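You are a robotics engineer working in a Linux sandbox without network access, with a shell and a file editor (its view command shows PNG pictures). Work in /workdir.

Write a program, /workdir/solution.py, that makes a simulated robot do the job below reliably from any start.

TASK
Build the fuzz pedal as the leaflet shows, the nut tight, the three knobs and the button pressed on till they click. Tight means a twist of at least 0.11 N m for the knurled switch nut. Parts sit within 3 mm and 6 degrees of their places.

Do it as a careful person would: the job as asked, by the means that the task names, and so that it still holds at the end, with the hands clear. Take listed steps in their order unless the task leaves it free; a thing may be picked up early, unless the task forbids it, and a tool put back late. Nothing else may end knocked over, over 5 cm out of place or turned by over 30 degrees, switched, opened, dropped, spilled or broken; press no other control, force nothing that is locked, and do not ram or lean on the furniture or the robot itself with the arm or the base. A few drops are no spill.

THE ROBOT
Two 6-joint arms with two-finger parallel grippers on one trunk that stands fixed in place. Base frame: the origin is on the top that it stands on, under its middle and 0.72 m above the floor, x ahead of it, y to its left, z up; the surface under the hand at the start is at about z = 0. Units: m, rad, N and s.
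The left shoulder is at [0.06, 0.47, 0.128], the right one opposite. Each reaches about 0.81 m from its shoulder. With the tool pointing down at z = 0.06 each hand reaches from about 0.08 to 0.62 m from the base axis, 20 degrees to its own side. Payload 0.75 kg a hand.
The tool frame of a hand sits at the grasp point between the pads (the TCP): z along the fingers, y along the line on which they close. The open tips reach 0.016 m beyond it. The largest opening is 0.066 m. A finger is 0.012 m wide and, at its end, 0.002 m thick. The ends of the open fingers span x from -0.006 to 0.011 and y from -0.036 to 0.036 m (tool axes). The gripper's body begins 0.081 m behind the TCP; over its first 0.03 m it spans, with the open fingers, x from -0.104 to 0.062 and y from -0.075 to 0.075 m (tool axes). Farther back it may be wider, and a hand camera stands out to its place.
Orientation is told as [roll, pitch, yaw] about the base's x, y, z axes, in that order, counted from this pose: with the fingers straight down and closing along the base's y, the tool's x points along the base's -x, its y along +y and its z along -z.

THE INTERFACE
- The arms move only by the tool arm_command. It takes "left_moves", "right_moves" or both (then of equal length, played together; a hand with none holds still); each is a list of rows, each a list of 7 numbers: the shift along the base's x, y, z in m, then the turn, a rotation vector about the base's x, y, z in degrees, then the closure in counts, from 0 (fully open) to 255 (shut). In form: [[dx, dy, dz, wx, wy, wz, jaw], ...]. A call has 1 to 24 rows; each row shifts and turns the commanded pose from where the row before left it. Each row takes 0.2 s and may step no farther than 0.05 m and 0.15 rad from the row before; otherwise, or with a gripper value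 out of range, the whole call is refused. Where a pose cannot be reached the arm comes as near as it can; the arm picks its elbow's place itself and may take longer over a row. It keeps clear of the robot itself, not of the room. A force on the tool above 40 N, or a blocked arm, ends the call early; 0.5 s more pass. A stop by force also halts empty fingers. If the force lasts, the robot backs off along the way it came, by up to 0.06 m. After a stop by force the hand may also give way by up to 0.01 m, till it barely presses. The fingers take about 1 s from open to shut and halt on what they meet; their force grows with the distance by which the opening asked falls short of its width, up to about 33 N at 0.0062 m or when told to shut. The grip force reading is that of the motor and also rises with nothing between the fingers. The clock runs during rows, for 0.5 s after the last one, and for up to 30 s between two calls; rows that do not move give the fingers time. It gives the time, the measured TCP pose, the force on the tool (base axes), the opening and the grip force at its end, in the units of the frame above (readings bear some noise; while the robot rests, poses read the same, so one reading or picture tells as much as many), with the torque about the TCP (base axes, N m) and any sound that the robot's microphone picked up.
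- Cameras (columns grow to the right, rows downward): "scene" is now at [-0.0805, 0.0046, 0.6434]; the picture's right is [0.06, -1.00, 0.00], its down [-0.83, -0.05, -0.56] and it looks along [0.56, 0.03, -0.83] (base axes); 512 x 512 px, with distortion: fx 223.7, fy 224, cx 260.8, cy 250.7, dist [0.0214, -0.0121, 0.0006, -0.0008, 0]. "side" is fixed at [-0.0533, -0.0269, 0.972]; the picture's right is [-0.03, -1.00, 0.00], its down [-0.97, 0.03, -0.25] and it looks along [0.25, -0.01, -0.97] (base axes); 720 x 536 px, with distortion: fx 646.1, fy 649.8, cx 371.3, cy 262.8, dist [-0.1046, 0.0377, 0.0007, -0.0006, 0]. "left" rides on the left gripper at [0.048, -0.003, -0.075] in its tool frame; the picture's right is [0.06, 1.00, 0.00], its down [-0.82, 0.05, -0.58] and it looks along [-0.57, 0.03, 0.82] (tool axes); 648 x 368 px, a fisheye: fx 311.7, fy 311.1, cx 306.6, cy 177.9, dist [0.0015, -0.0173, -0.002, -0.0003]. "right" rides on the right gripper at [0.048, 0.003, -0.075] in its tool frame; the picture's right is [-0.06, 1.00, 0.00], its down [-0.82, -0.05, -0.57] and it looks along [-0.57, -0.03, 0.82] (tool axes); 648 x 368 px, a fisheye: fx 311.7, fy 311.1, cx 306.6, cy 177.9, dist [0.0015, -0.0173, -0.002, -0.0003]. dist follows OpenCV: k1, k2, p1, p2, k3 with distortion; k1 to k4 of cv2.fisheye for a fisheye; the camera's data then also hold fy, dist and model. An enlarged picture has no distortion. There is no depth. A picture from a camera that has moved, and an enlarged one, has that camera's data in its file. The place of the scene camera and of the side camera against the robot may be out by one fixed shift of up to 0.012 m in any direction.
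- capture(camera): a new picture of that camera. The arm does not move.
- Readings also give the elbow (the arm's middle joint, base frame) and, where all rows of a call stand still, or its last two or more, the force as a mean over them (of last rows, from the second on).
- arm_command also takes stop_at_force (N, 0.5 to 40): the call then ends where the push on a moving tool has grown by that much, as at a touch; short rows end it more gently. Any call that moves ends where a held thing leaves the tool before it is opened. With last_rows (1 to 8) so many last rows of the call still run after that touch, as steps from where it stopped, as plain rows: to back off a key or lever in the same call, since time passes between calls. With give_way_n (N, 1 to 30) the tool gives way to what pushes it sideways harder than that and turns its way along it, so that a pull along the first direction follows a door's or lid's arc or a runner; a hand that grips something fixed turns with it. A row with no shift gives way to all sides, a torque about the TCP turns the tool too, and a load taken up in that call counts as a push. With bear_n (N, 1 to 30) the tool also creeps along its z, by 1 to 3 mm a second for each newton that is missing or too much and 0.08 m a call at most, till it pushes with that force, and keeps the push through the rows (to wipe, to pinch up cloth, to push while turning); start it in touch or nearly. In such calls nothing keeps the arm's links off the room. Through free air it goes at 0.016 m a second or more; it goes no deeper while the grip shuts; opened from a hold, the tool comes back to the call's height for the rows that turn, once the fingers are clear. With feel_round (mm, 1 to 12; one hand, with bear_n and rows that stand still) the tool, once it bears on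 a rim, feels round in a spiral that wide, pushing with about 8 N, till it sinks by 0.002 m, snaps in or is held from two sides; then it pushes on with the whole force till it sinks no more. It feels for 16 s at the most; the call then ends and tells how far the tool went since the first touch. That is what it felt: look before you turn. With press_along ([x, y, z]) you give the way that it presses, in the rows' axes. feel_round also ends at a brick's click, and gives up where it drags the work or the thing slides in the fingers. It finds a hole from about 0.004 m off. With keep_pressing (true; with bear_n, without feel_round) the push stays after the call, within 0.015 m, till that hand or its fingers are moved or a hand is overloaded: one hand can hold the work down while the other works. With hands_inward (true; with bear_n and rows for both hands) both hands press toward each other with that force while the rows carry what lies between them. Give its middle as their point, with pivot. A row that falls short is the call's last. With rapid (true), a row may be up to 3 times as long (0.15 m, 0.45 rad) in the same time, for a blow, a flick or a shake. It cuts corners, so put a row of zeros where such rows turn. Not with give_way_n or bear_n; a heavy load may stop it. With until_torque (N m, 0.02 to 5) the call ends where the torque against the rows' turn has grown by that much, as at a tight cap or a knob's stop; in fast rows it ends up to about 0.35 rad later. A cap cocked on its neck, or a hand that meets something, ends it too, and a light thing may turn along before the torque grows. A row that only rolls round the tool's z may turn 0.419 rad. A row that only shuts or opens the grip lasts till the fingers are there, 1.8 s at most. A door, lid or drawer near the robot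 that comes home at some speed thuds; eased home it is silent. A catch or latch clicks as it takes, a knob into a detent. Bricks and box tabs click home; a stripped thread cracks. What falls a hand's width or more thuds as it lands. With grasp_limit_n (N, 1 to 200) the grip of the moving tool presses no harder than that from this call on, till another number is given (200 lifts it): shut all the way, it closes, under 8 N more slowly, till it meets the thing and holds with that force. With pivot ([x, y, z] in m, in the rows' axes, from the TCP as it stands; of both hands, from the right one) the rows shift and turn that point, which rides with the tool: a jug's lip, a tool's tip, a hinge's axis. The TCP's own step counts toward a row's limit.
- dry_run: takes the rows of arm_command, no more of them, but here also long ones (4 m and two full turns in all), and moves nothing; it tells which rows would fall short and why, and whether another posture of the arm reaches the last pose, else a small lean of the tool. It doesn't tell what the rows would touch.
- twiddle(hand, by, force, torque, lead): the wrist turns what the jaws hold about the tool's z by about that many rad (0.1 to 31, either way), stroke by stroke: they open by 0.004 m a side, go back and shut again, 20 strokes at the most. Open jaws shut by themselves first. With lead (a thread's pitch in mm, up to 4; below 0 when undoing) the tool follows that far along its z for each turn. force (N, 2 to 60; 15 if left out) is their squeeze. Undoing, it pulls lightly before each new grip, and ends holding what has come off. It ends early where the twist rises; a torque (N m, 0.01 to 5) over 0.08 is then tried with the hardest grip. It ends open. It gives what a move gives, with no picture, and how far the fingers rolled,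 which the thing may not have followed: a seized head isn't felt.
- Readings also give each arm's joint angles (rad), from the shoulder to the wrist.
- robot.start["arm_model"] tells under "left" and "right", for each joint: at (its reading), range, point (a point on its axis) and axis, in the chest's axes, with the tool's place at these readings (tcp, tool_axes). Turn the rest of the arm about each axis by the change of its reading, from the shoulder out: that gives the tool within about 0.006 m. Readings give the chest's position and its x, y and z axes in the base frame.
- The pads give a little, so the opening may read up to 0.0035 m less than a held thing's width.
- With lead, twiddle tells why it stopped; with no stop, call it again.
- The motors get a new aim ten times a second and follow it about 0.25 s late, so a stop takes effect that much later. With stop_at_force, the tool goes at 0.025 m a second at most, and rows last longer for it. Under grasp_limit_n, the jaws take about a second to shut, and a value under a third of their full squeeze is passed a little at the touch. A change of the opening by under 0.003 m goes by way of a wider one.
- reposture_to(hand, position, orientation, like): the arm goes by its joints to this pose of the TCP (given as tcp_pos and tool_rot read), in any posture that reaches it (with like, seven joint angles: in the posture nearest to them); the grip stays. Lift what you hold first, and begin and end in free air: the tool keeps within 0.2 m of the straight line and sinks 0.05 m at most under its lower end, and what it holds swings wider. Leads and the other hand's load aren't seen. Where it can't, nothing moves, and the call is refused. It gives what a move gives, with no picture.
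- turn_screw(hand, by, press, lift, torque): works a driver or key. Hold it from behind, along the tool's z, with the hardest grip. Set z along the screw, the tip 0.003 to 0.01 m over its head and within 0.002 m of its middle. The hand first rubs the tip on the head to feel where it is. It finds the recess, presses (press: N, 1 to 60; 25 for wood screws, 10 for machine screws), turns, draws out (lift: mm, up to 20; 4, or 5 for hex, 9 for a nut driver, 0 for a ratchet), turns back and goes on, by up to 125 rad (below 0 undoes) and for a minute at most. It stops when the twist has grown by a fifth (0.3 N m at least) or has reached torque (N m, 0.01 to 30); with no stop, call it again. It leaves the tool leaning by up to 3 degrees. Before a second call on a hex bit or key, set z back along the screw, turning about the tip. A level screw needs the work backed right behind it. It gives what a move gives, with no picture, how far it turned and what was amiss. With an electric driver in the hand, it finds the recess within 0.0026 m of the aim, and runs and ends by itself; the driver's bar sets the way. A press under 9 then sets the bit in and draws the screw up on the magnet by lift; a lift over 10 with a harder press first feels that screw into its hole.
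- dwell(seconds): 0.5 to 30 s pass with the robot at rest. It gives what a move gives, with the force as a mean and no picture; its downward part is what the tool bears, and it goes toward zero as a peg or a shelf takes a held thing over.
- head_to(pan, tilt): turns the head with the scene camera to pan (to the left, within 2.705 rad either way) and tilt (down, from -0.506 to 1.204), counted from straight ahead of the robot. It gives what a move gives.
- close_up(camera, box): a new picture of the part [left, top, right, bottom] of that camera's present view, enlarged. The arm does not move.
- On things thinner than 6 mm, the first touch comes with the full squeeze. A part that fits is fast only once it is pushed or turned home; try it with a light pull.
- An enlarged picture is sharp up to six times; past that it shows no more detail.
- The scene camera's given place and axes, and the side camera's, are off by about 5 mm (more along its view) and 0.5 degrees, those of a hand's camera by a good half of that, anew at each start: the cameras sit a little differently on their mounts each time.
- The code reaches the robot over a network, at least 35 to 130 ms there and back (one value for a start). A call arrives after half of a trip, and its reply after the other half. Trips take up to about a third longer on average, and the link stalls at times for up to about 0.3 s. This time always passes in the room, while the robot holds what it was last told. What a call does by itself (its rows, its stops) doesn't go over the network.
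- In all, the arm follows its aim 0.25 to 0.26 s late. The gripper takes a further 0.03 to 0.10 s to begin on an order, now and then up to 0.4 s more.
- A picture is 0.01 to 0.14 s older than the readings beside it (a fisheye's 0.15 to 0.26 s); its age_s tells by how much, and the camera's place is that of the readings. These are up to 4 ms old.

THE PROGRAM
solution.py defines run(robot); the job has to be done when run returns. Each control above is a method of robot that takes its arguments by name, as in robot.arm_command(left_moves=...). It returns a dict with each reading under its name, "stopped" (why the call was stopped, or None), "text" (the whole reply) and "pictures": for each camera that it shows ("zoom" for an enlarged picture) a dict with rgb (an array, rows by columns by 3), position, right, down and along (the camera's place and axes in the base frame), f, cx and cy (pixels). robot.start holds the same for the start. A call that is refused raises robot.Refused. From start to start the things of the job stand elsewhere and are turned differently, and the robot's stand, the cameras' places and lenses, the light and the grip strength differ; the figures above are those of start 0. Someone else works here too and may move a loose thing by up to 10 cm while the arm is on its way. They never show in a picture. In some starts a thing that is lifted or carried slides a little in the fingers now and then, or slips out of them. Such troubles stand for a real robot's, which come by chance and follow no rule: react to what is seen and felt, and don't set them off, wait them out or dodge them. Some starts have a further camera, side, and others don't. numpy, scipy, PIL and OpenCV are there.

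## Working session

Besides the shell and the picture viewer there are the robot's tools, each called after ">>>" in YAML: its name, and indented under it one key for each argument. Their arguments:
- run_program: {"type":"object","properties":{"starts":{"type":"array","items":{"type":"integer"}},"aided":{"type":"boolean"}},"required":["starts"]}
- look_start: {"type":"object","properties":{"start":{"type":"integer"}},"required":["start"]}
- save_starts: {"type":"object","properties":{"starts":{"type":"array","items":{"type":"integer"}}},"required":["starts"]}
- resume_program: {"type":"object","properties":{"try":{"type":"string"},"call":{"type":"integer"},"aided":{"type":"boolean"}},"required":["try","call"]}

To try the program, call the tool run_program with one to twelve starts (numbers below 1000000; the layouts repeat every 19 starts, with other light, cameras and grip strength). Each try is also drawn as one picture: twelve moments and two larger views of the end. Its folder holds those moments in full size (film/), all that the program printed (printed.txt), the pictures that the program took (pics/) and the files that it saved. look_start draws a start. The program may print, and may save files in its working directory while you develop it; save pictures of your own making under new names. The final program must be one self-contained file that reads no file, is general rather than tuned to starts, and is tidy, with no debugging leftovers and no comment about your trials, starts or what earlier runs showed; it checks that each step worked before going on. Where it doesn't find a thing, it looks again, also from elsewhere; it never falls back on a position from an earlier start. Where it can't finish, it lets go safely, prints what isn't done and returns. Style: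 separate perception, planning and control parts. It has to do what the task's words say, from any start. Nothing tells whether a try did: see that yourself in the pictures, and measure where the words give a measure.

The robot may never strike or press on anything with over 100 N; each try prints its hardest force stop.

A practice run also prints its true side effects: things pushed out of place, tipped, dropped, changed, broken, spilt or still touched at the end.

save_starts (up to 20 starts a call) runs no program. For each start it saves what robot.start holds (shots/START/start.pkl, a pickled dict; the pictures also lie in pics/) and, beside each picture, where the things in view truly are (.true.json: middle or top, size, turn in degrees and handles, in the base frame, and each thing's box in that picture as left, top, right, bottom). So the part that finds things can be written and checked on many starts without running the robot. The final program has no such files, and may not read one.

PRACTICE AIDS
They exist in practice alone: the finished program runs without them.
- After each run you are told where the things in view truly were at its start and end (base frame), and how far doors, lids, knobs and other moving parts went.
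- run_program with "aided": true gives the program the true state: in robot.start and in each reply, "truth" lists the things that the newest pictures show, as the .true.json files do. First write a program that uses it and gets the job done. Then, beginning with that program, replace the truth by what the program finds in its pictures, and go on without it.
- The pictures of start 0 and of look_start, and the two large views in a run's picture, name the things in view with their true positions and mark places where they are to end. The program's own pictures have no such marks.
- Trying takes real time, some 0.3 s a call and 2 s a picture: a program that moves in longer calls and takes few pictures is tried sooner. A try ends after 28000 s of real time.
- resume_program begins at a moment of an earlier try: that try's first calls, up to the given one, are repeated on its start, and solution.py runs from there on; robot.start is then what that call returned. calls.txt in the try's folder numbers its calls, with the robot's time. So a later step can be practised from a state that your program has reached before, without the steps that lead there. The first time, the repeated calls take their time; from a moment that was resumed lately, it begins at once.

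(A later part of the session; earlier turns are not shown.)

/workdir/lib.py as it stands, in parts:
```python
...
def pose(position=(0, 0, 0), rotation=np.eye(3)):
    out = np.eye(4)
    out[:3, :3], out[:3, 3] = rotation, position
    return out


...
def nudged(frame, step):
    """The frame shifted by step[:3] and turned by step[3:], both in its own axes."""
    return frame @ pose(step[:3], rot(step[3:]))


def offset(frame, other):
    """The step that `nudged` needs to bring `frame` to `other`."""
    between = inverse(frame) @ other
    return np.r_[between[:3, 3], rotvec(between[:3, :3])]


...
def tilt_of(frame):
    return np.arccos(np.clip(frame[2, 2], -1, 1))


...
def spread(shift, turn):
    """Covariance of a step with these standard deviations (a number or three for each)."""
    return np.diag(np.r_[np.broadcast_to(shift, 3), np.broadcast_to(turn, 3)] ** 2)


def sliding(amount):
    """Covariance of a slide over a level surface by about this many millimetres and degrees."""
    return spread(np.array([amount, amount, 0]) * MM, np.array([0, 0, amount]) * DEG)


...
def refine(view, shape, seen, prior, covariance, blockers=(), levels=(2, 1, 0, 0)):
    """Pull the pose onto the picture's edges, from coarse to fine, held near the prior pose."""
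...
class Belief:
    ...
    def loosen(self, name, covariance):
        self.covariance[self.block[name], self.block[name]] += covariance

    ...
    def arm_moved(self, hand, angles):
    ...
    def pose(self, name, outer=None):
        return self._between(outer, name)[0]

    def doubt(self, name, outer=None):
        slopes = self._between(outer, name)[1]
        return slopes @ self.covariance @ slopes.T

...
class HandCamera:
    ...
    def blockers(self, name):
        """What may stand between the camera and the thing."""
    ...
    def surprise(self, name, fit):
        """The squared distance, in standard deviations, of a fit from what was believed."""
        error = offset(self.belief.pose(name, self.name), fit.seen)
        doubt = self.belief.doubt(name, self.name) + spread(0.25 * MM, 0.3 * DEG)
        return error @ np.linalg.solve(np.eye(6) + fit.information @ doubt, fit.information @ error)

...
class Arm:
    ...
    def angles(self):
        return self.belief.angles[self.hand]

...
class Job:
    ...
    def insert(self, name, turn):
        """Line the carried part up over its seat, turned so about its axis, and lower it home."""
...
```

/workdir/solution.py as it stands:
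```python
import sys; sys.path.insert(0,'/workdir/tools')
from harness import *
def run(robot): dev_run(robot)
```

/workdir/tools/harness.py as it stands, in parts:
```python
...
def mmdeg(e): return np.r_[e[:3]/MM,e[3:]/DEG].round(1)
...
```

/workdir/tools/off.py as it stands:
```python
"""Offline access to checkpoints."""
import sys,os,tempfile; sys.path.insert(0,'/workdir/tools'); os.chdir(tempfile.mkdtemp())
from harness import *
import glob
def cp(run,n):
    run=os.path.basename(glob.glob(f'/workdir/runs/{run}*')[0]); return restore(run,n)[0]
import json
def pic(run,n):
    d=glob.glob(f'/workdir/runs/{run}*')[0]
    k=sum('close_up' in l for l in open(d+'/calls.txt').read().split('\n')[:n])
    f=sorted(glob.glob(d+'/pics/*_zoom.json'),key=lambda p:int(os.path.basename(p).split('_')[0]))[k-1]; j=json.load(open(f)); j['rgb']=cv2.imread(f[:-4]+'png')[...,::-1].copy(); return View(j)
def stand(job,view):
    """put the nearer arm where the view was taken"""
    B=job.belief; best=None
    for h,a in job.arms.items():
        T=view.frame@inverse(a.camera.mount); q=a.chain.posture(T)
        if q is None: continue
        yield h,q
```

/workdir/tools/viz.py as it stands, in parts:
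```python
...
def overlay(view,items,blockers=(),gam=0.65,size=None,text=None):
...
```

View /workdir/v/a.jpg

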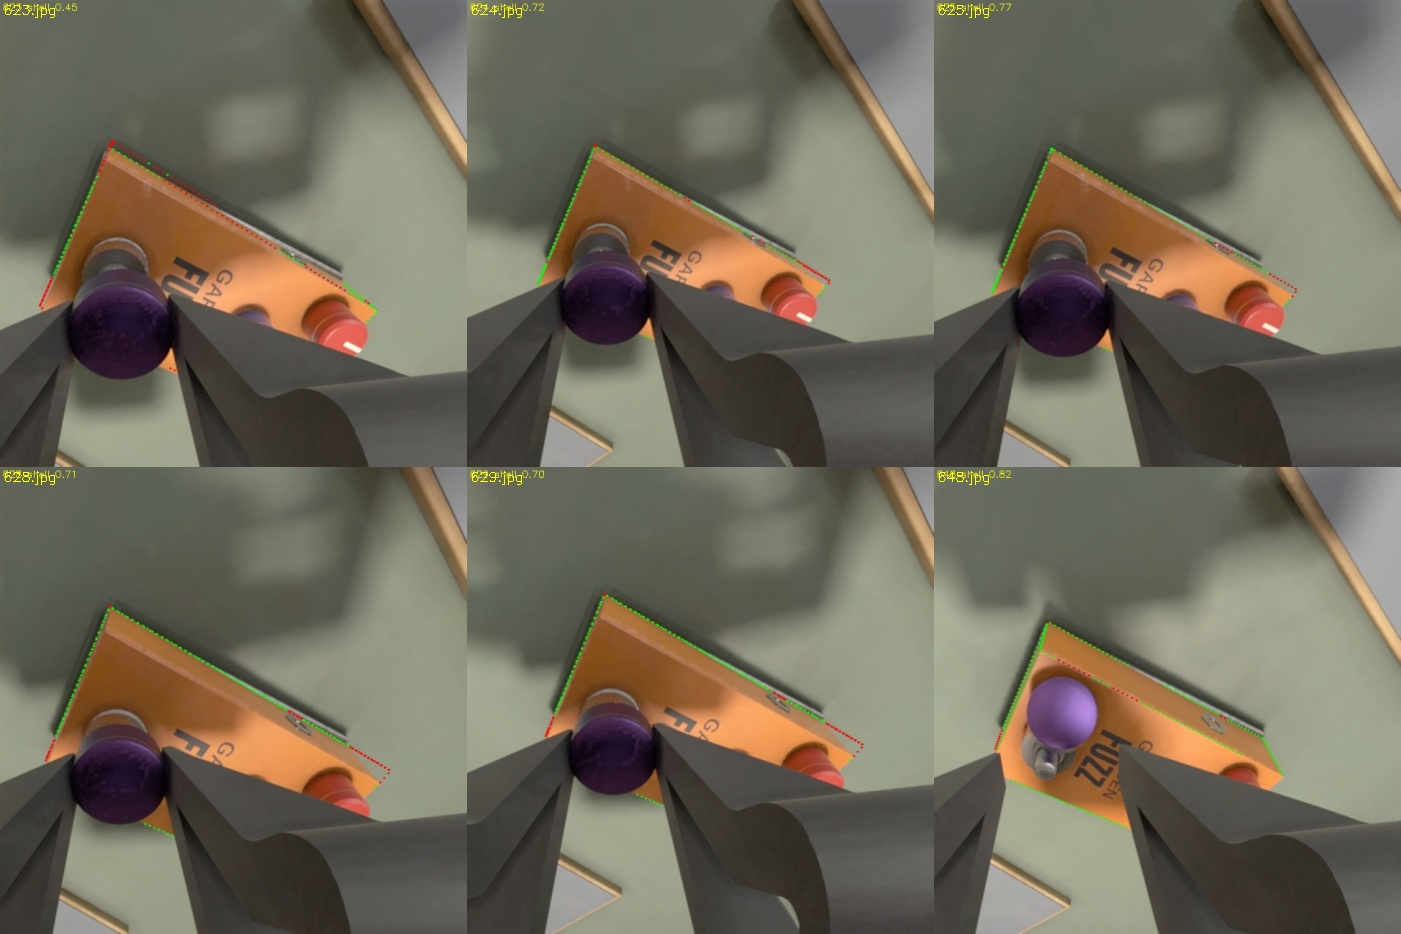

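```bash
cd /workdir && cat > /tmp/g.py <<'E'
import sys; sys.path.insert(0,'/workdir/tools')
from off import *
job=cp('044_start71',620); B=job.belief; arm=job.arms['right']; cam=arm.camera
v=pic('044_start71',623); q=dict(stand(job,v))['right']; print(q,B.angles['right']); B.arm_moved('right',q)
B.loosen('base',sliding(1))
prior=B.pose('shell',cam.name); bl=cam.blockers('shell'); cov=1.5*B.doubt('shell',cam.name)+spread(.2*MM,.3*DEG)
print('tilt of shell',tilt_of(B.pose('shell'))/DEG, mmdeg(np.sqrt(np.diag(cov))))
sh=B.shapes['shell']; ims=[overlay(v,[(sh,prior,bl)],text='prior')]
for lv in ((2,1,0,0),(1,0,0),(0,0)):
    f=refine(v,sh,prior,prior,cov,bl,lv); print(lv,round(f.score,2),round(f.support),mmdeg(offset(prior,f.seen)),round(cam.surprise('shell',f)))
    ims.append(overlay(v,[(sh,f.seen,bl)],text=str(lv)))
rng=np.random.default_rng(0); R=[]
for k in range(60):
    st=nudged(prior,np.linalg.cholesky(cov)@rng.normal(size=6)); f=refine(v,sh,st,prior,cov,bl,(1,0,0)); R.append((f.score,f))
R.sort(key=lambda e:-e[0])
for s,f in R[:25:2]: print(round(s,2),round(f.support),mmdeg(offset(prior,f.seen)),round(cam.surprise('shell',f)))
cv2.imwrite('/workdir/v/a.jpg',np.vstack([np.hstack([i[130:500,:560] for i in ims[k:k+2]]) for k in (0,2)]))
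E
python3 /tmp/g.py
```

```text
[ 1.23  0.61  1.11 -0.    1.42 -1.21] [ 1.3  -0.06  2.22 -0.02  0.97  0.73]
tilt of shell 0.3408101214927397 [2.4 2.2 1.2 0.4 0.5 1.3]
(2, 1, 0, 0) 0.63 64 [ 0.9  0.4  1.9  0.5 -4.6  0.2] 108
(1, 0, 0) 0.43 53 [ 1.3  0.4  0.6  1.  -3.4 -1. ] 72
(0, 0) 0.75 72 [ 2.1  0.5 -0.4  0.6 -0.6  0.7] 6
0.76 73 [ 2.1  0.5 -0.5  0.7 -0.5  0.7] 6
0.75 72 [ 2.1  0.5 -0.5  0.7 -0.5  0.7] 6
0.75 72 [ 2.1  0.5 -0.5  0.7 -0.5  0.7] 6
0.75 72 [ 2.1  0.5 -0.5  0.7 -0.5  0.7] 6
0.74 72 [ 2.1  0.5 -0.5  0.7 -0.5  0.7] 6
0.74 72 [ 2.1  0.5 -0.5  0.7 -0.5  0.7] 6
0.74 72 [ 2.1  0.5 -0.5  0.7 -0.5  0.7] 6
0.74 72 [ 2.1  0.5 -0.5  0.7 -0.5  0.7] 6
0.74 72 [ 2.1  0.5 -0.5  0.7 -0.5  0.7] 6
0.74 72 [ 2.1  0.5 -0.5  0.7 -0.5  0.7] 6
0.74 72 [ 2.1  0.5 -0.5  0.7 -0.5  0.7] 6
0.74 72 [ 2.1  0.5 -0.5  0.7 -0.5  0.7] 6
0.74 72 [ 2.1  0.5 -0.5  0.7 -0.5  0.7] 6
```

View /workdir/v/a.jpg

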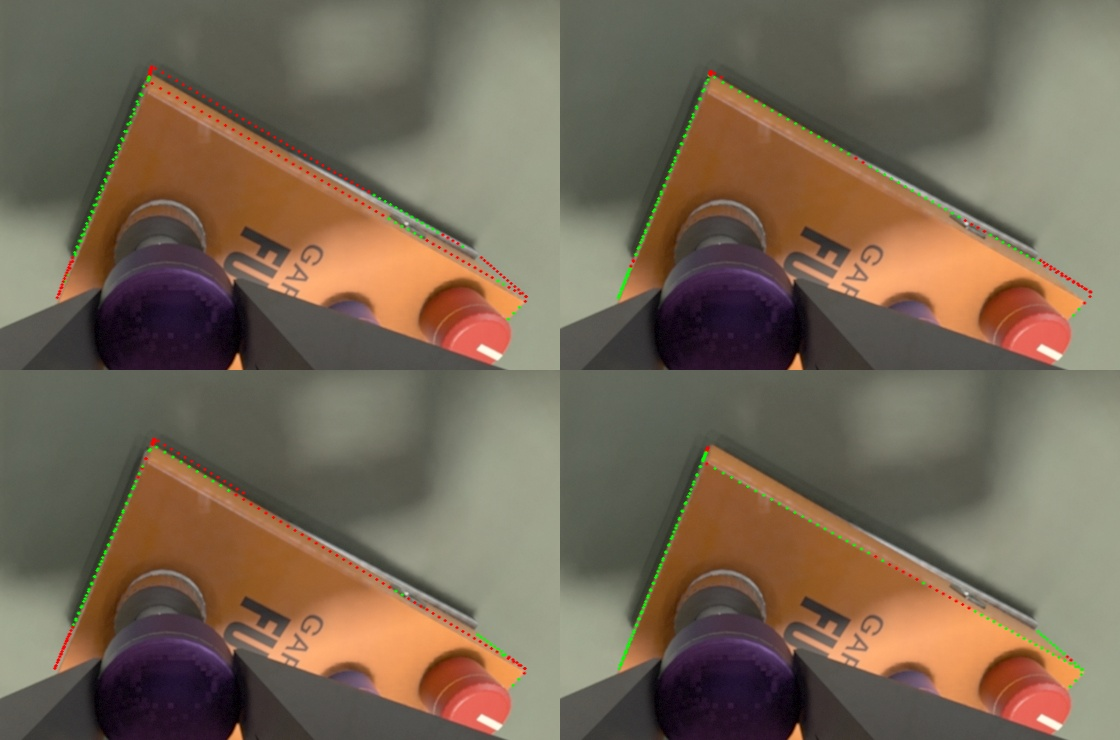

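```bash
cd /workdir && ls && wc -l src/* && cat build.sh && cat tools/sol.sh && cat src/30_fit.py
```

```text
__pycache__
build.sh
lib.py
pics
runs
shots
solution.py
src
start0
tools
v
    25 src/00_head.py
    94 src/10_geometry.py
   130 src/20_shape.py
   225 src/25_parts.py
   236 src/30_fit.py
   116 src/35_belief.py
   267 src/40_survey.py
   212 src/45_eyes.py
    90 src/50_kinematics.py
   149 src/55_room.py
   124 src/60_grasps.py
   269 src/70_arm.py
   668 src/80_steps.py
  2605 total
#!/bin/bash
cd /workdir; cat src/*.py > lib.py; python3 -c "import lib" && if [ "$1" = s ]; then cp lib.py solution.py; fi
#!/bin/bash
# sol.sh [run call]
cd /workdir; ./build.sh || exit 1
r=""; [ -n "$1" ] && r=", resume=('$(basename $(ls -d runs/$1* | head -1))', $2)"
printf "import sys; sys.path.insert(0,'/workdir/tools')\nfrom harness import *\ndef run(robot): dev_run(robot$r)\n" > solution.py
# ======================================================================================
# Perception: fitting a model's edges to a picture
# ======================================================================================

class View:
    """An enlarged (pinhole) picture with its brightness and colour gradients at several scales."""

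    CHANNELS = np.array([[0.33, 0.45, 0.22], [0.9, -0.9, 0.0], [0.35, 0.35, -0.7]], np.float32)

    def __init__(self, picture):
        self.rgb = picture["rgb"]
        self.f, self.centre = float(picture["f"]), np.array([picture["cx"], picture["cy"]], float)
        self.size = np.array(self.rgb.shape[1::-1])
        self.frame = camera_frame(picture)
        self._levels = {}

    def project(self, points):
        return self.centre + self.f * points[:, :2] / np.maximum(points[:, 2:], 1e-4)

    def ray(self, pixels):
        pixels = np.atleast_2d(pixels)
        return np.c_[(pixels - self.centre) / self.f, np.ones(len(pixels))]

    def level(self, level):
        """Gradients along x and y and the local brightness of the picture halved `level` times."""
        if level not in self._levels:
            image = cv2.transform(self.rgb.astype(np.float32), self.CHANNELS)
            for _ in range(level):
                image = cv2.pyrDown(image)
            image = cv2.GaussianBlur(image, (0, 0), 0.7)
            slopes = [cv2.Sobel(image, cv2.CV_32F, dx, 1 - dx, scale=0.125) for dx in (1, 0)]
            self._levels[level] = (*slopes, cv2.GaussianBlur(image[..., 0], (0, 0), 2.0) + 12)
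        return self._levels[level]

    def oriented(self, level):
        """Edge strength for each of eight directions of the edge's normal, slightly widened."""
        if ("oriented", level) not in self._levels:
            gx, gy, light = self.level(level)
            xx, yy, xy = (gx * gx).sum(2), (gy * gy).sum(2), (gx * gy).sum(2)
            maps = []
            for angle in np.arange(8) * np.pi / 8:
                cos, sin = np.float32(np.cos(angle)), np.float32(np.sin(angle))
                across = cos * cos * xx + 2 * cos * sin * xy + sin * sin * yy
                power = np.maximum(across - 3 * (xx + yy - across), 0) / light ** 2
                strength = power / (power + np.float32(0.045 ** 2))
                maps.append(cv2.GaussianBlur(strength, (0, 0), 0.8) - 0.6 * cv2.blur(strength, (9, 9)))
            self._levels["oriented", level] = maps
        return self._levels["oriented", level]


def camera_frame(picture):
    left, _, right = np.linalg.svd(np.array([picture["right"], picture["down"], picture["along"]], float).T)
    return pose(picture["position"], left @ right)


def visible_edges(view, shape, seen, blockers):
    """Pixels, normals, weights and pose derivatives of the edges in sight.

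    `seen` is the part's pose in the camera frame; `blockers` lists (shape, pose in the camera
    frame, margin) of whatever may stand in front of it.
    """
    eye = inverse(seen)[:3, 3]
    points, tangents, weights = shape.edges(eye)
    in_camera = apply(seen, points)
    pixels = view.project(in_camera)
    keep = (weights > 0) & (in_camera[:, 2] > 0.02) & np.all((pixels > 4) & (pixels < view.size - 5), 1)
    keep[keep] = ~shape.hides(points[keep], eye, -0.12 * MM)
    for other, frame, margin in blockers:
        back = inverse(frame)
        keep[keep] = ~other.hides(apply(back, in_camera[keep]), back[:3, 3], margin)
    points, in_camera, pixels = points[keep], in_camera[keep], pixels[keep]
    along = (view.project(in_camera + 1e-4 * tangents[keep] @ seen[:3, :3].T) - pixels) * in_camera[:, 2:] / view.f / 1e-4
    normals = unit(np.c_[-along[:, 1], along[:, 0]])
    depth = in_camera[:, 2:]
    by_shift = view.f / depth * np.c_[normals, -(normals * in_camera[:, :2]).sum(1) / depth[:, 0]] @ seen[:3, :3]
    weights = weights[keep] * np.clip(np.linalg.norm(along, axis=1), 0, 1)
    return pixels, normals, weights, np.c_[by_shift, np.cross(points, by_shift)]


def edge_peaks(view, level, pixels, normals, reach):
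    """Offsets (in full-size pixels) and strengths of the edges found along each normal."""
    scale = 2 ** level
    steps = np.arange(-reach - 1, reach + 2, dtype=np.float32)
    tangents = np.c_[normals[:, 1], -normals[:, 0]]
    grid = (pixels[:, None, None] / scale + steps[None, :, None, None] * normals[:, None, None]
            + np.array([-2.0, 0, 2.0])[None, None, :, None] * tangents[:, None, None])
    grid = grid.reshape(len(pixels), -1, 2).astype(np.float32)
    gx, gy, light = (cv2.remap(image, grid, None, cv2.INTER_LINEAR, borderMode=cv2.BORDER_REPLICATE)
                     .reshape(len(pixels), len(steps), 3, -1).mean(2) for image in view.level(level))
    nx, ny = normals[:, 0, None, None], normals[:, 1, None, None]
    across, along = ((gx * nx + gy * ny) ** 2).sum(2), ((gx * ny - gy * nx) ** 2).sum(2)
    size = np.sqrt(across)
    before, here, after = size[:, :-2], size[:, 1:-1], size[:, 2:]
    around = np.minimum(np.roll(size, 3, 1), np.roll(size, -3, 1))[:, 1:-1]
    power = np.maximum((here - 0.7 * np.minimum(around, here)) ** 2 - 4 * along[:, 1:-1], 0)
    strength = ((here >= before) & (here > after)) * np.sqrt(power) / light[:, 1:-1, 0]
    offsets = steps[1:-1] + np.clip(0.5 * (before - after) / np.minimum(before - 2 * here + after, -1e-6), -0.5, 0.5)
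    return offsets * scale, strength


@dataclass
class Fit:
    seen: np.ndarray            # the part's pose in the camera frame
    information: np.ndarray     # what the picture alone says about a step of that pose
    score: float                # share of the expected edges that were found
    support: float              # weight of the edges found

    @property
    def merit(self):
        """The edges found less most of those missed; unlike the score, it does not favour a part's plainer side."""
        return self.support * (1.8 - 0.8 / max(self.score, 1e-6))


def match_edges(offsets, strength, predicted, width):
    """Where each sample's edge most likely lies, how sure that is, and how well it is met."""
    near = np.exp(-0.5 * ((offsets - predicted[:, None]) / width) ** 2)
    power = strength ** 2
    votes = near * power / (power + 0.08 ** 2)
    total = votes.sum(1) + 1e-9
    return (votes * offsets).sum(1) / total, total / (total + 0.1), (near * power / (power + 0.03 ** 2)).max(1)


def refine(view, shape, seen, prior, covariance, blockers=(), levels=(2, 1, 0, 0)):
    """Pull the pose onto the picture's edges, from coarse to fine, held near the prior pose."""
    stiffness = np.linalg.inv(covariance)
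    fit = Fit(seen, np.zeros((6, 6)), 0.0, 0.0)
    for level in levels:
        pixels, normals, weights, slopes = visible_edges(view, shape, fit.seen, blockers)
        if len(pixels) < 12:
            return Fit(fit.seen, np.zeros((6, 6)), 0.0, 0.0)
        offsets, strength = edge_peaks(view, level, pixels, normals, 7)
        error, step = offset(prior, fit.seen), np.zeros(6)
        noise = np.hypot(0.5 * 2 ** level, 0.06 * MM * view.f / np.linalg.norm(fit.seen[:3, 3]))
        worth = weights * min(1.0, 40 / weights.sum()) / noise ** 2
        for width in np.array([2.6, 2.6, 1.9, 1.9, 1.4, 1.4, 1.1, 1.1]) * 2 ** level:
            target, sure, _ = match_edges(offsets, strength, slopes @ step, width)
            information = slopes.T @ (slopes * (sure * worth)[:, None])
            step = np.linalg.solve(information + stiffness, slopes.T @ (sure * worth * target) - stiffness @ error)
        found = match_edges(offsets, strength, slopes @ step, 1.3 * 2 ** level)[2] @ weights
        fit = Fit(nudged(fit.seen, step), information, found / weights.sum(), found)
    return fit


def slide(view, shape, seen, radius, level, blockers=()):
    """The best shift of the model across the picture within `radius` pixels: (score, shifted pose)."""
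    pixels, normals, weights, _ = visible_edges(view, shape, seen, blockers)
    if len(pixels) < 12:
        return -1.0, seen
    every = max(1, len(pixels) // 140)
    pixels, normals, weights = pixels[::every], normals[::every], weights[::every]
    scale = 2 ** level
    reach = int(np.ceil(radius / scale))
    maps = view.oriented(level)
    height, width = maps[0].shape
    bins = np.round(np.arctan2(normals[:, 1], normals[:, 0]) / (np.pi / 8)).astype(int) % 8
    total = np.zeros((2 * reach + 1, 2 * reach + 1), np.float32)
    for (u, v), direction, weight in zip(np.round(pixels / scale).astype(int) - reach, bins, weights.astype(np.float32)):
        u0, v0, u1, v1 = max(u, 0), max(v, 0), min(u + 2 * reach + 1, width), min(v + 2 * reach + 1, height)
        total[v0 - v:v1 - v, u0 - u:u1 - u] += weight * maps[direction][v0:v1, u0:u1]
    row, column = np.unravel_index(np.argmax(total), total.shape)
    middle = pixels.mean(0)
    old, new = unit(view.ray([middle, middle + scale * np.array([column - reach, row - reach])]))
    return total[row, column] / (weights.sum() + 3), pose(rotation=rot(np.cross(old, new))) @ seen


def guesses(view, shape, prior, covariance, blockers, level):
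    """Poses round the prior that differ in the model's size and turn, spaced to suit the level."""
    _, normals, weights, slopes = visible_edges(view, shape, prior, blockers)
    if len(weights) < 12:
        return [prior]
    root = np.linalg.cholesky(covariance)
    scale = np.sqrt(weights / weights.sum())[:, None]
    moves = scale * slopes @ root
    moves -= scale * normals @ np.linalg.lstsq(scale * normals, moves, rcond=None)[0]
    _, sizes, ways = np.linalg.svd(moves, full_matrices=False)
    spacing = 1.5 * 2 ** level
    while np.prod(2 * (counts := np.floor(2.5 * sizes / spacing + 0.3).astype(int)) + 1) > 80:
        spacing *= 1.15
    steps = [np.array(index) * spacing / np.maximum(sizes, 1e-6)
             for index in itertools.product(*(range(-n, n + 1) for n in counts))]
    return [nudged(prior, root @ ways.T @ step) for step in steps if step @ step < 12]


def level_for(shape, per_metre):
    """How often a picture may be halved for a search while the part stays recognisable."""
    return int(np.clip(np.log2(np.ptp(shape.corners(), axis=0).max() * per_metre / 45), 0, 2))


def locate(view, shape, priors, covariance, blockers=(), keep=3):
    """Search the picture round each prior pose and return the fit that explains it best."""
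    middle = shape.middle()
    per_metre = view.f / max(np.linalg.norm(apply(priors[0], middle)), 0.03)
    to_middle = carried_over(pose(middle))[:3]
    across = priors[0][:3, :3] @ to_middle
    across -= np.outer(unit(apply(priors[0], middle)), unit(apply(priors[0], middle)) @ across)
    radius = 3 * np.sqrt(np.linalg.eigvalsh(across @ covariance @ across.T)[-1]) * per_metre + 8
    level = level_for(shape, per_metre)
    tried = [(*slide(view, shape, guess, radius, level, blockers), prior)
             for prior in priors for guess in guesses(view, shape, prior, covariance, blockers, level)]
    tried.sort(key=lambda entry: -entry[0])
    levels = (*range(level, 0, -1), 0, 0)
    stiffness = np.linalg.inv(covariance)
    fits = []
    for _, start, prior in tried[:max(keep, len(tried) // 10)]:
        fit = refine(view, shape, start, prior, covariance, blockers, (level, *levels))
        error = offset(prior, fit.seen)
        fits.append((fit.support / (fit.support / max(fit.score, 1e-6) + 8) - 0.002 * error @ stiffness @ error, fit))
    return max(fits, key=lambda entry: entry[0])[1]


def best_of(view, shape, candidates, reach, covariance, blockers=(), keep=6):
    """The best fit among many candidate poses, each of which may lie `reach` off across the picture."""
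    per_metre = view.f / np.linalg.norm(candidates[0][:3, 3])
    slid = [slide(view, shape, seen, reach * per_metre, level_for(shape, per_metre), blockers) for seen in candidates]
    slid.sort(key=lambda entry: -entry[0])
    return max((locate(view, shape, [seen], covariance, blockers, keep=2) for _, seen in slid[:keep]), key=lambda fit: fit.score)


def colours_at(view, seen, points):
    """The picture's colours at points of a part's frame, given as an array of rows by columns by 3."""
    pixels = view.project(apply(seen, points.reshape(-1, 3))).reshape(*points.shape[:2], 2).astype(np.float32)
    return cv2.remap(view.rgb.astype(np.float32), pixels, None, cv2.INTER_LINEAR, borderMode=cv2.BORDER_REPLICATE)


def pointer_turn(view, seen):
    """By how much a knob's pointer is turned from the y of the fitted pose, and how clearly it shows."""
    turns, radii = np.arange(180) * 2 * DEG, np.linspace(2.5, 6, 8) * MM
    points = np.dstack([-np.outer(radii, np.sin(turns)), np.outer(radii, np.cos(turns)), np.full((8, 180), 16.1 * MM)])
    light = np.log(colours_at(view, seen, points) + 10)
    beside = np.roll(light, 15, 1), np.roll(light, -15, 1)
    stripe = np.median(np.minimum(*(np.linalg.norm(light - side, axis=2) for side in beside)), 0)
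    stripe = np.convolve(np.tile(stripe, 3), np.ones(7) / 7, "same")[180:360]
    near = np.abs(wrap(turns - turns[np.argmax(stripe)])) < 25 * DEG
    return np.angle((stripe[near] ** 2 * np.exp(1j * turns[near])).sum()), stripe.max() - stripe[~near].max()
```

```bash
cd /workdir && cat src/00_head.py src/10_geometry.py src/20_shape.py src/25_parts.py
```

```text
"""Assemble the fuzz pedal: battery, circuit board, shell, washer, nut, three knobs, button.

The file has four parts: geometry helpers, perception (part models, edge fitting, the search of
the table, the estimate of where everything truly is), planning (kinematics, clearance, choice
of grasps) and control (arm servo, picking, fitting, the job itself).
Poses are 4x4 matrices; lengths are in metres unless a name or docstring says millimetres.
"""
import contextlib
import copy
import functools
import itertools
from dataclasses import dataclass, field

import cv2
import numpy as np
from scipy.linalg import block_diag
from scipy.spatial import ConvexHull
from scipy.spatial.transform import Rotation

MM = 1e-3
DEG = np.pi / 180
EX, EY, EZ = np.eye(3)
HANDS = ("left", "right")


# ======================================================================================
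# Geometry
# ======================================================================================

def rot(vector):
    return cv2.Rodrigues(np.asarray(vector, float))[0]


def rotvec(matrix):
    return cv2.Rodrigues(np.array(matrix, float))[0][:, 0]


def pose(position=(0, 0, 0), rotation=np.eye(3)):
    out = np.eye(4)
    out[:3, :3], out[:3, 3] = rotation, position
    return out


def inverse(frame):
    return pose(-frame[:3, :3].T @ frame[:3, 3], frame[:3, :3].T)


def apply(frame, points):
    return np.asarray(points, float) @ frame[:3, :3].T + frame[:3, 3]


def nudged(frame, step):
    """The frame shifted by step[:3] and turned by step[3:], both in its own axes."""
    return frame @ pose(step[:3], rot(step[3:]))


def offset(frame, other):
    """The step that `nudged` needs to bring `frame` to `other`."""
    between = inverse(frame) @ other
    return np.r_[between[:3, 3], rotvec(between[:3, :3])]


def shifted(frame, shift):
    """The frame moved along the outer axes."""
    return pose(frame[:3, 3] + shift, frame[:3, :3])


def spun(frame, turns):
    """The frame turned about its own z by each of these angles (degrees)."""
    return [frame @ pose(rotation=rot(turn * DEG * EZ)) for turn in turns]


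def blend(first, second, share):
    turn = rotvec(second[:3, :3] @ first[:3, :3].T)
    return pose(first[:3, 3] + share * (second[:3, 3] - first[:3, 3]), rot(share * turn) @ first[:3, :3])


def skew(v):
    return np.array([[0, -v[2], v[1]], [v[2], 0, -v[0]], [-v[1], v[0], 0]])


def unit(vector):
    vector = np.asarray(vector, float)
    return vector / np.maximum(np.linalg.norm(vector, axis=-1, keepdims=True), 1e-12)


def wrap(angle):
    return (angle + np.pi) % (2 * np.pi) - np.pi


def yaw_of(frame):
    return np.arctan2(frame[1, 0] - frame[0, 1], frame[0, 0] + frame[1, 1])


def tilt_of(frame):
    return np.arccos(np.clip(frame[2, 2], -1, 1))


def levelled(frame):
    """The frame laid flat on the table."""
    return pose((*frame[:2, 3], 0), rot(yaw_of(frame) * EZ))


def spread(shift, turn):
    """Covariance of a step with these standard deviations (a number or three for each)."""
    return np.diag(np.r_[np.broadcast_to(shift, 3), np.broadcast_to(turn, 3)] ** 2)


def sliding(amount):
    """Covariance of a slide over a level surface by about this many millimetres and degrees."""
    return spread(np.array([amount, amount, 0]) * MM, np.array([0, 0, amount]) * DEG)


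def carried_over(between):
    """Matrix that turns a small step of a frame into the step of `frame @ between`."""
    back = between[:3, :3].T
    return np.block([[back, -back @ skew(between[:3, 3])], [np.zeros((3, 3)), back]])


# ======================================================================================
# Perception: models of the parts
# ======================================================================================

class Shape:
    """Edges and solids of a part, given in millimetres in the part's own frame.

    An edge between two faces counts fully where it is an outline, and by its `crease` factor
    where both faces are in sight, since faces of one colour may differ little.
    """

    def __init__(self, spacing):
        self.spacing = spacing
        self.samples = np.zeros((0, 14))    # point, tangent, two face normals, weight, crease factor
        self.hulls, self.cones, self.outlined = [], [], []
        self.pieces = []                    # for each solid, points that span it

    def _add(self, points, tangents, faces, weight, crease):
        if weight > 0:
            vectors = [np.broadcast_to(v, points.shape) for v in (points * MM, tangents, *faces)]
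            self.samples = np.vstack([self.samples, np.c_[np.hstack(vectors), np.tile((weight, crease), (len(points), 1))]])

    def _shares(self, length):
        count = max(2, int(round(length / self.spacing)))
        return (np.arange(count) + 0.5) / count

    def line(self, start, end, faces=(EZ, -EZ), weight=1.0, crease=1.0):
        start, way = np.array(start, float), np.subtract(end, start)
        self._add(start + self._shares(np.linalg.norm(way))[:, None] * way, unit(way), faces, weight, crease)

    def rectangle(self, x, y, z, weight=1.0, crease=1.0, face=None):
        """A printed rectangle or, with `face`, the rim of a box's top or bottom."""
        corners = [(x[0], y[0], z), (x[1], y[0], z), (x[1], y[1], z), (x[0], y[1], z)]
        for k, side in enumerate((-EX, -EY, EX, EY)):
            self.line(corners[k], corners[k - 1], (EZ, EZ) if face is None else (face, side), weight, crease)

    def ring(self, x, y, z, radius, weight=1.0, crease=1.0, faces=(EZ, EZ), slope=0.0):
        """A printed ring or a hole or, with one face only, the rim of a round solid."""
        angles = 2 * np.pi * self._shares(max(2 * np.pi * radius, 12 * self.spacing))
        out = np.c_[np.cos(angles), np.sin(angles), 0 * angles]
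        self._add((x, y, z) + radius * out, np.cross(EZ, out), (*faces, out - slope * EZ)[:2], weight, crease)

    def bore(self, radius):
        """A hole in the middle of the underside."""
        self.ring(0, 0, 0, radius, faces=(-EZ, -EZ))

    def hull(self, corners):
        """A convex solid that hides things but adds no edges."""
        corners = np.array(corners, float) * MM
        self.hulls.append(np.unique(ConvexHull(corners).equations.round(7), axis=0))
        self.pieces.append(corners)

    def box(self, x, y, z, top=1.0, side=1.0, foot=1.0, crease=0.4):
        self.hull(list(itertools.product(x, y, z)))
        self.rectangle(x, y, z[1], top, crease, EZ)
        self.rectangle(x, y, z[0], foot, crease, -EZ)
        for i, j in itertools.product((0, 1), repeat=2):
            self.line((x[i], y[j], z[0]), (x[i], y[j], z[1]), ((2 * i - 1) * EX, (2 * j - 1) * EY), side, crease)

    def cone(self, x, y, z, radius, top=1.0, side=1.0, foot=1.0, crease=0.4):
        """An upright cylinder or, with two radii, the stump of a cone."""
        radius = np.broadcast_to(radius, 2)
        solid = np.array([x, y, z[0], z[1], radius[0], radius[1]]) * MM
        slope = (radius[1] - radius[0]) / (z[1] - z[0])
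        self.cones.append(solid)
        self.pieces.append(np.array([(x + r * np.cos(angle), y + r * np.sin(angle), h)
                                     for r, h in zip(radius, z) for angle in np.arange(12) * np.pi / 6]) * MM)
        self.ring(x, y, z[0], radius[0], foot, crease, [-EZ], slope)
        self.ring(x, y, z[1], radius[1], top, crease, [EZ], slope)
        if side > 0:
            self.outlined.append((solid, self._shares(z[1] - z[0]), side))

    def edges(self, eye):
        """Points, tangents and weights of all edges, with the round solids' outlines for this eye."""
        sight = eye - self.samples[:, :3]
        facing = sum((sight * self.samples[:, k:k + 3]).sum(1) > 0 for k in (6, 9))
        weights = [self.samples[:, 12] * np.where(facing == 2, self.samples[:, 13], facing)]
        points, tangents = [self.samples[:, :3]], [self.samples[:, 3:6]]
        for (x, y, z0, z1, r0, r1), shares, weight in self.outlined:
            slope, away = (r1 - r0) / (z1 - z0), np.hypot(eye[0] - x, eye[1] - y)
            cosine = (r0 + slope * (eye[2] - z0)) / max(away, 1e-9)
            if abs(cosine) < 0.95:
                for sign in (-1, 1):
                    angle = np.arctan2(eye[1] - y, eye[0] - x) + sign * np.arccos(cosine)
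                    out = np.array([np.cos(angle), np.sin(angle), 0])
                    way = (r1 - r0) * out + (z1 - z0) * EZ
                    points.append(np.array([x, y, z0]) + r0 * out + shares[:, None] * way)
                    tangents.append(np.tile(unit(way), (len(shares), 1)))
                    weights.append(np.full(len(shares), weight))
        return np.vstack(points), np.vstack(tangents), np.concatenate(weights)

    def hides(self, points, eye, margin):
        """Which points the solids, grown by the margin, hide from the eye."""
        rays = eye - points
        rays = np.where(np.abs(rays) < 1e-9, 1e-9, rays)
        hidden = np.zeros(len(points), bool)
        for planes in self.hulls:
            rate = rays @ planes[:, :3].T
            crossing = (margin - planes[:, 3] - points @ planes[:, :3].T) / np.where(rate == 0, 1e-12, rate)
            hidden |= np.where(rate < 0, crossing, 0).max(1) < np.where(rate >= 0, crossing, 1).min(1).clip(max=1)
        flat = (rays[:, :2] ** 2).sum(1)
        for x, y, z0, z1, r0, r1 in self.cones:
            near, far = (z0 - margin - points[:, 2]) / rays[:, 2], (z1 + margin - points[:, 2]) / rays[:, 2]
            enter, leave = np.maximum(np.minimum(near, far), 0), np.minimum(np.maximum(near, far), 1)
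            start = points[:, :2] - (x, y)
            closest = np.clip(-(start * rays[:, :2]).sum(1) / flat, enter, leave)
            for at in (closest, enter, leave):
                radius = r0 + (r1 - r0) * (points[:, 2] + at * rays[:, 2] - z0) / (z1 - z0) + margin
                hidden |= (enter < leave) & (np.linalg.norm(start + at[:, None] * rays[:, :2], axis=1) < radius)
        return hidden

    def distance(self, points):
        """How far each point lies outside the solids; near a corner the figure is a little low."""
        gaps = [(points @ planes[:, :3].T + planes[:, 3]).max(1) for planes in self.hulls]
        for x, y, z0, z1, r0, r1 in self.cones:
            aside = np.hypot(points[:, 0] - x, points[:, 1] - y) - max(r0, r1)
            gaps.append(np.maximum(aside, np.maximum(z0 - points[:, 2], points[:, 2] - z1)))
        return np.min(gaps, 0)

    def bounds(self):
        points = np.vstack(self.pieces)
        return points.min(0), points.max(0)

    def corners(self):
        return np.array(list(itertools.product(*zip(*self.bounds()))))

    def middle(self):
        return np.mean(self.bounds(), 0)


# Part frames have their origin in the middle of the underside, with z up. The base's switch is at
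# its -y end; the battery's terminals face its +x; a knob's pointer lies along its +y.
SWITCH = (0, -39)
SHAFTS = {"red": (-16, 40), "cream": (16, 40), "blue": (0, 16)}


def base_shape():
    shape = Shape(2.0)
    shape.box((-28.6, 28.6), (-55.6, 55.6), (0, 3.9), side=0, foot=0.4)
    for y in (-25, 5):
        shape.box((-19.9, 19.9), (y - 0.72, y + 0.72), (3.9, 7.7), crease=0)
    for sign in (-1, 1):
        shape.box((sign * 25.7 - 0.72, sign * 25.7 + 0.72), (-17.9, -2.1), (3.9, 7.7), crease=0)
        shape.cone(sign * 19, 14, (3.9, 9.9), 3.9)
        shape.cone(sign * 19, 14, (9.9, 16), 2, top=0, foot=0)
        shape.cone(sign * 19, 14, (16, 20), (2, 0.7), top=0, foot=0)
    shape.box((-19.9, 19.9), (44.3, 49.2), (3.9, 9.9), top=0.6, side=0.6, foot=0.6)
    shape.box((-8.8, 8.8), (SWITCH[1] - 8.8, SWITCH[1] + 8.8), (3.9, 30), crease=0.2)
    return switch_shape(shape)


def switch_shape(shape):
    """Adds the switch's threaded bush and its plunger."""
    shape.cone(*SWITCH, (30, 43.5), 5.8, top=0.5, foot=0)
    shape.cone(*SWITCH, (43.5, 55.2), 4, foot=0, crease=0)
    shape.cone(*SWITCH, (55.2, 58), (4, 1.5), top=0, side=0.5, foot=0)
    return shape


def battery_shape():
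    shape = Shape(1.3)
    shape.box((-22.8, 22.8), (-12.62, 12.62), (0.35, 16.6), crease=0.1)
    shape.rectangle((9.4, 21.3), (-11.2, 11.2), 17.3)
    return shape


def board_shape():
    shape = Shape(1.3)
    shape.box((-24.4, 24.4), (-21.9, 21.9), (0.1, 1.5), side=0, crease=0.1)
    for sign in (-1, 1):
        shape.ring(sign * 19, -16, 1.5, 2.58)
    for x, y in SHAFTS.values():
        shape.cone(x, y - 30, (1.5, 20.05), 7.8, crease=0.2)
    return shafts_shape(shape)


def shafts_shape(shape):
    """Adds the shafts for the knobs, in the board's frame."""
    for x, y in SHAFTS.values():
        shape.cone(x, y - 30, (20.05, 31.7), 3, top=0.7, foot=0.5, crease=0)
        shape.cone(x, y - 30, (31.7, 33.8), (3, 1.05), top=0.5, side=0.5, foot=0, crease=0)
    return shape


def shell_shape():
    shape = Shape(2.0)
    shape.box((-29, 29), (-56, 56), (0, 29), crease=0.6)
    shape.ring(*SWITCH, 29, 6.53)
    for x, y in SHAFTS.values():
        shape.ring(x, y, 29, 3.97)
    return shape


def ring_shape(outer, inner, height):
    shape = Shape(0.8)
    shape.cone(0, 0, (0, height), outer, crease=0.7)
    shape.ring(0, 0, height, inner)
    shape.bore(inner)
    return shape


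def button_shape():
    shape = Shape(0.8)
    shape.cone(0, 0, (0, 10.8), 12)
    shape.ring(0, 0, 8, 12, weight=0.2, faces=[-EZ])
    shape.bore(4.3)
    return shape


def knob_shape(pointer=True):
    shape = Shape(0.8)
    shape.cone(0, 0, (0, 14.4), 8.45, crease=0.2)
    shape.cone(0, 0, (14.4, 16), (8.45, 7), foot=0, crease=0.2)
    shape.ring(0, 0, 10.1, 8.45, weight=0.2, faces=[-EZ])
    shape.bore(3.3)
    if pointer:
        shape.rectangle((-0.82, 0.82), (0, 7), 16.2, weight=2)
    return shape


FULL_OPENING = 66.0                     # mm
PADS = np.array([2.4, 0, 11]) * MM      # the middle of the pads in the tool frame


@functools.lru_cache(maxsize=64)
def finger_shape(opening):
    """Both fingers in the tool frame, at an opening in millimetres, as the hand's camera sees them."""
    shape = Shape(1.0)
    for sign in (-1, 1):
        inner, outer = sign * opening / 2, sign * (opening / 2 + 1.46)
        shape.line((7.45, inner, 16), (-2.65, inner, 16), weight=3)
        shape.line((7.45, inner, 16), (7.45, outer, 16), weight=3)
        shape.line((-2.65, inner, 16), (-13.15, inner + sign * 2.91, -14))
        shape.line((7.45, outer, 16), (14.4, outer + sign * 10.44, -14))
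        shape.hull([(2.4 + x * half, y, z) for x in (-1, 1) for half, y, z in (
            (4.8, inner + sign * 0.3, 15.7), (4.8, outer - sign * 0.3, 15.7),
            (25, inner + sign * 6.2, -44), (17, outer + sign * 20, -44))])
    return shape


def tray_shape(length, width):
    shape = Shape(4.0)
    shape.box((-length / 2, length / 2), (-width / 2, width / 2), (0, 8), side=0, foot=0.5)
    return shape


def solid(x, y, z):
    shape = Shape(10.0)
    shape.hull(list(itertools.product(x, y, z)))
    return shape


def pillar(*steps):
    """Upright cylinders on one axis, each given as (radius, foot, top)."""
    shape = Shape(3.0)
    for radius, foot, top in steps:
        shape.cone(0, 0, (foot, top), radius)
    return shape


def microphone_shape():
    shape = pillar((23, 225, 280), (21, 280, 340), (26, 340, 356), (5, 356, 400))
    for height in (238, 252, 266):
        shape.ring(0, 0, height, 23, faces=[-EZ])
    return shape


def leaflet_shape():
    """The row of leaflets; the origin lies on their front foot line, and they lean back along x."""
    shape = Shape(10.0)
    shape.hull([(x, y, z) for y in (-900, 900) for x, z in ((0, 0), (200, 0), (200, 270), (95, 270))])
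    return shape


@dataclass
class Grip:
    centre: tuple               # where the middle of the pads goes (mm)
    width: float                # of the part between the pads (mm)
    turns: tuple = tuple(range(0, 360, 15))     # of the closing line from the part's y (degrees)
    cost: float = 0.0           # how much less good it is than the best grip


@dataclass
class Part:
    label: str
    shape: Shape
    grips: list
    seat: tuple = (0, 0, 0)     # its place on the base (mm)
    stops: list = ()            # just above each thing that guides it: height over its seat and aim's tolerance (mm)
    round: bool = False         # whether every turn about its axis looks and fits the same


def knob_part(colour):
    return Part(colour + " knob", knob_shape(), [Grip((0, 0, 9.5), 17)], (*SHAFTS[colour], 34), [(14, 1)])


PARTS = {
    "base": Part("base", base_shape(), [Grip((*SWITCH, 21), 17.6, (0, 180)), Grip((*SWITCH, 21), 17.6, (90, 270), 4)]),
    "battery": Part("battery", battery_shape(), [Grip((1, 0, 12), 48, (90, 270)), Grip((0, 0, 11), 26, (0, 180), 1)],
                    (-0.6, -10, 4), [(7, 0.7)]),
    "board": Part("circuit board", board_shape(), [Grip((0, 10, 13), 47.6, (90, 270)), Grip((0, -15, 15), 16, (90, 270), 3)],
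                  (0, 30, 10), [(14, 0.8)]),
    "shell": Part("shell", shell_shape(), [Grip((0, -28, 19), 58, (90, 270)), Grip((0, 0, 19), 58, (90, 270), 2),
                                           Grip((0, 28, 19), 58, (90, 270), 4)],
                  (0, 0, 4), [(31, 1.2), (18.5, 0.8)]),
    "washer": Part("washer", ring_shape(10.45, 6.5, 2.5), [Grip((0, 0, 2), 21), Grip((0, 0, 4.2), 21, cost=2)],
                   (*SWITCH, 33), [(29, 1.2), (13, 0.45)], True),
    "nut": Part("nut", ring_shape(10.5, 6.4, 8), [Grip((0, 0, 6.5), 21)], (*SWITCH, 35.5),
                [(26.5, 1.2), (10.5, 0.45)], True),
    "red": knob_part("red"),
    "cream": knob_part("cream"),
    "blue": knob_part("blue"),
    "button": Part("button", button_shape(), [Grip((0, 0, 7), 24)], (*SWITCH, 50), [(12, 1)], True),
}
RINGS = ("washer", "nut")       # they are let go at their last stop and slide down the bush
CLICKING = (*SHAFTS, "button")
PLAIN_KNOB = knob_shape(pointer=False)
BARE_SHAFTS = shafts_shape(Shape(1.3))


def plain_shape(name):
    """A part's shape without what would tell how a knob is turned."""
    return PLAIN_KNOB if name in SHAFTS else PARTS[name].shape


def seat_of(name):
    return pose(np.array(PARTS[name].seat) * MM)


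def swung(tool, frame):
    """The poses that a held part takes when it swings round the line between the pads."""
    pads = tool @ pose(PADS)
    return [pads @ pose(rotation=rot(swing * DEG * EY)) @ inverse(pads) @ frame for swing in range(-80, 81, 8)]


def turned_about_switch(frame):
    """The poses that the shell takes when the pedal turns along with the nut, and the one end for end."""
    switch = pose((*np.multiply(SWITCH, MM), 0))
    return [turned @ inverse(switch) for turned in spun(frame @ switch, range(-120, 25, 6))] + spun(frame, [180])


def cocked(base):
    """The poses of a ring that hangs askew on the end of the switch's bush."""
    top = base @ pose(np.array([*SWITCH, 43.5]) * MM)
    return [turned @ pose((0, 0.005, 0), rot(tilt * DEG * EX)) @ pose((0, -0.0065, 0))
            for turned in spun(top, range(0, 360, 30)) for tilt in (0, 18, 35)]


def resting(name, roll):
    """A part's pose on a level floor, with its middle over the origin, rolled over by so many degrees."""
    shape = PARTS[name].shape
    frame = pose(rotation=rot(roll * DEG * (EY if name == "shell" else EX)))
    return shifted(frame, -np.r_[apply(frame, shape.middle())[:2], apply(frame, shape.corners())[:, 2].min()])
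```

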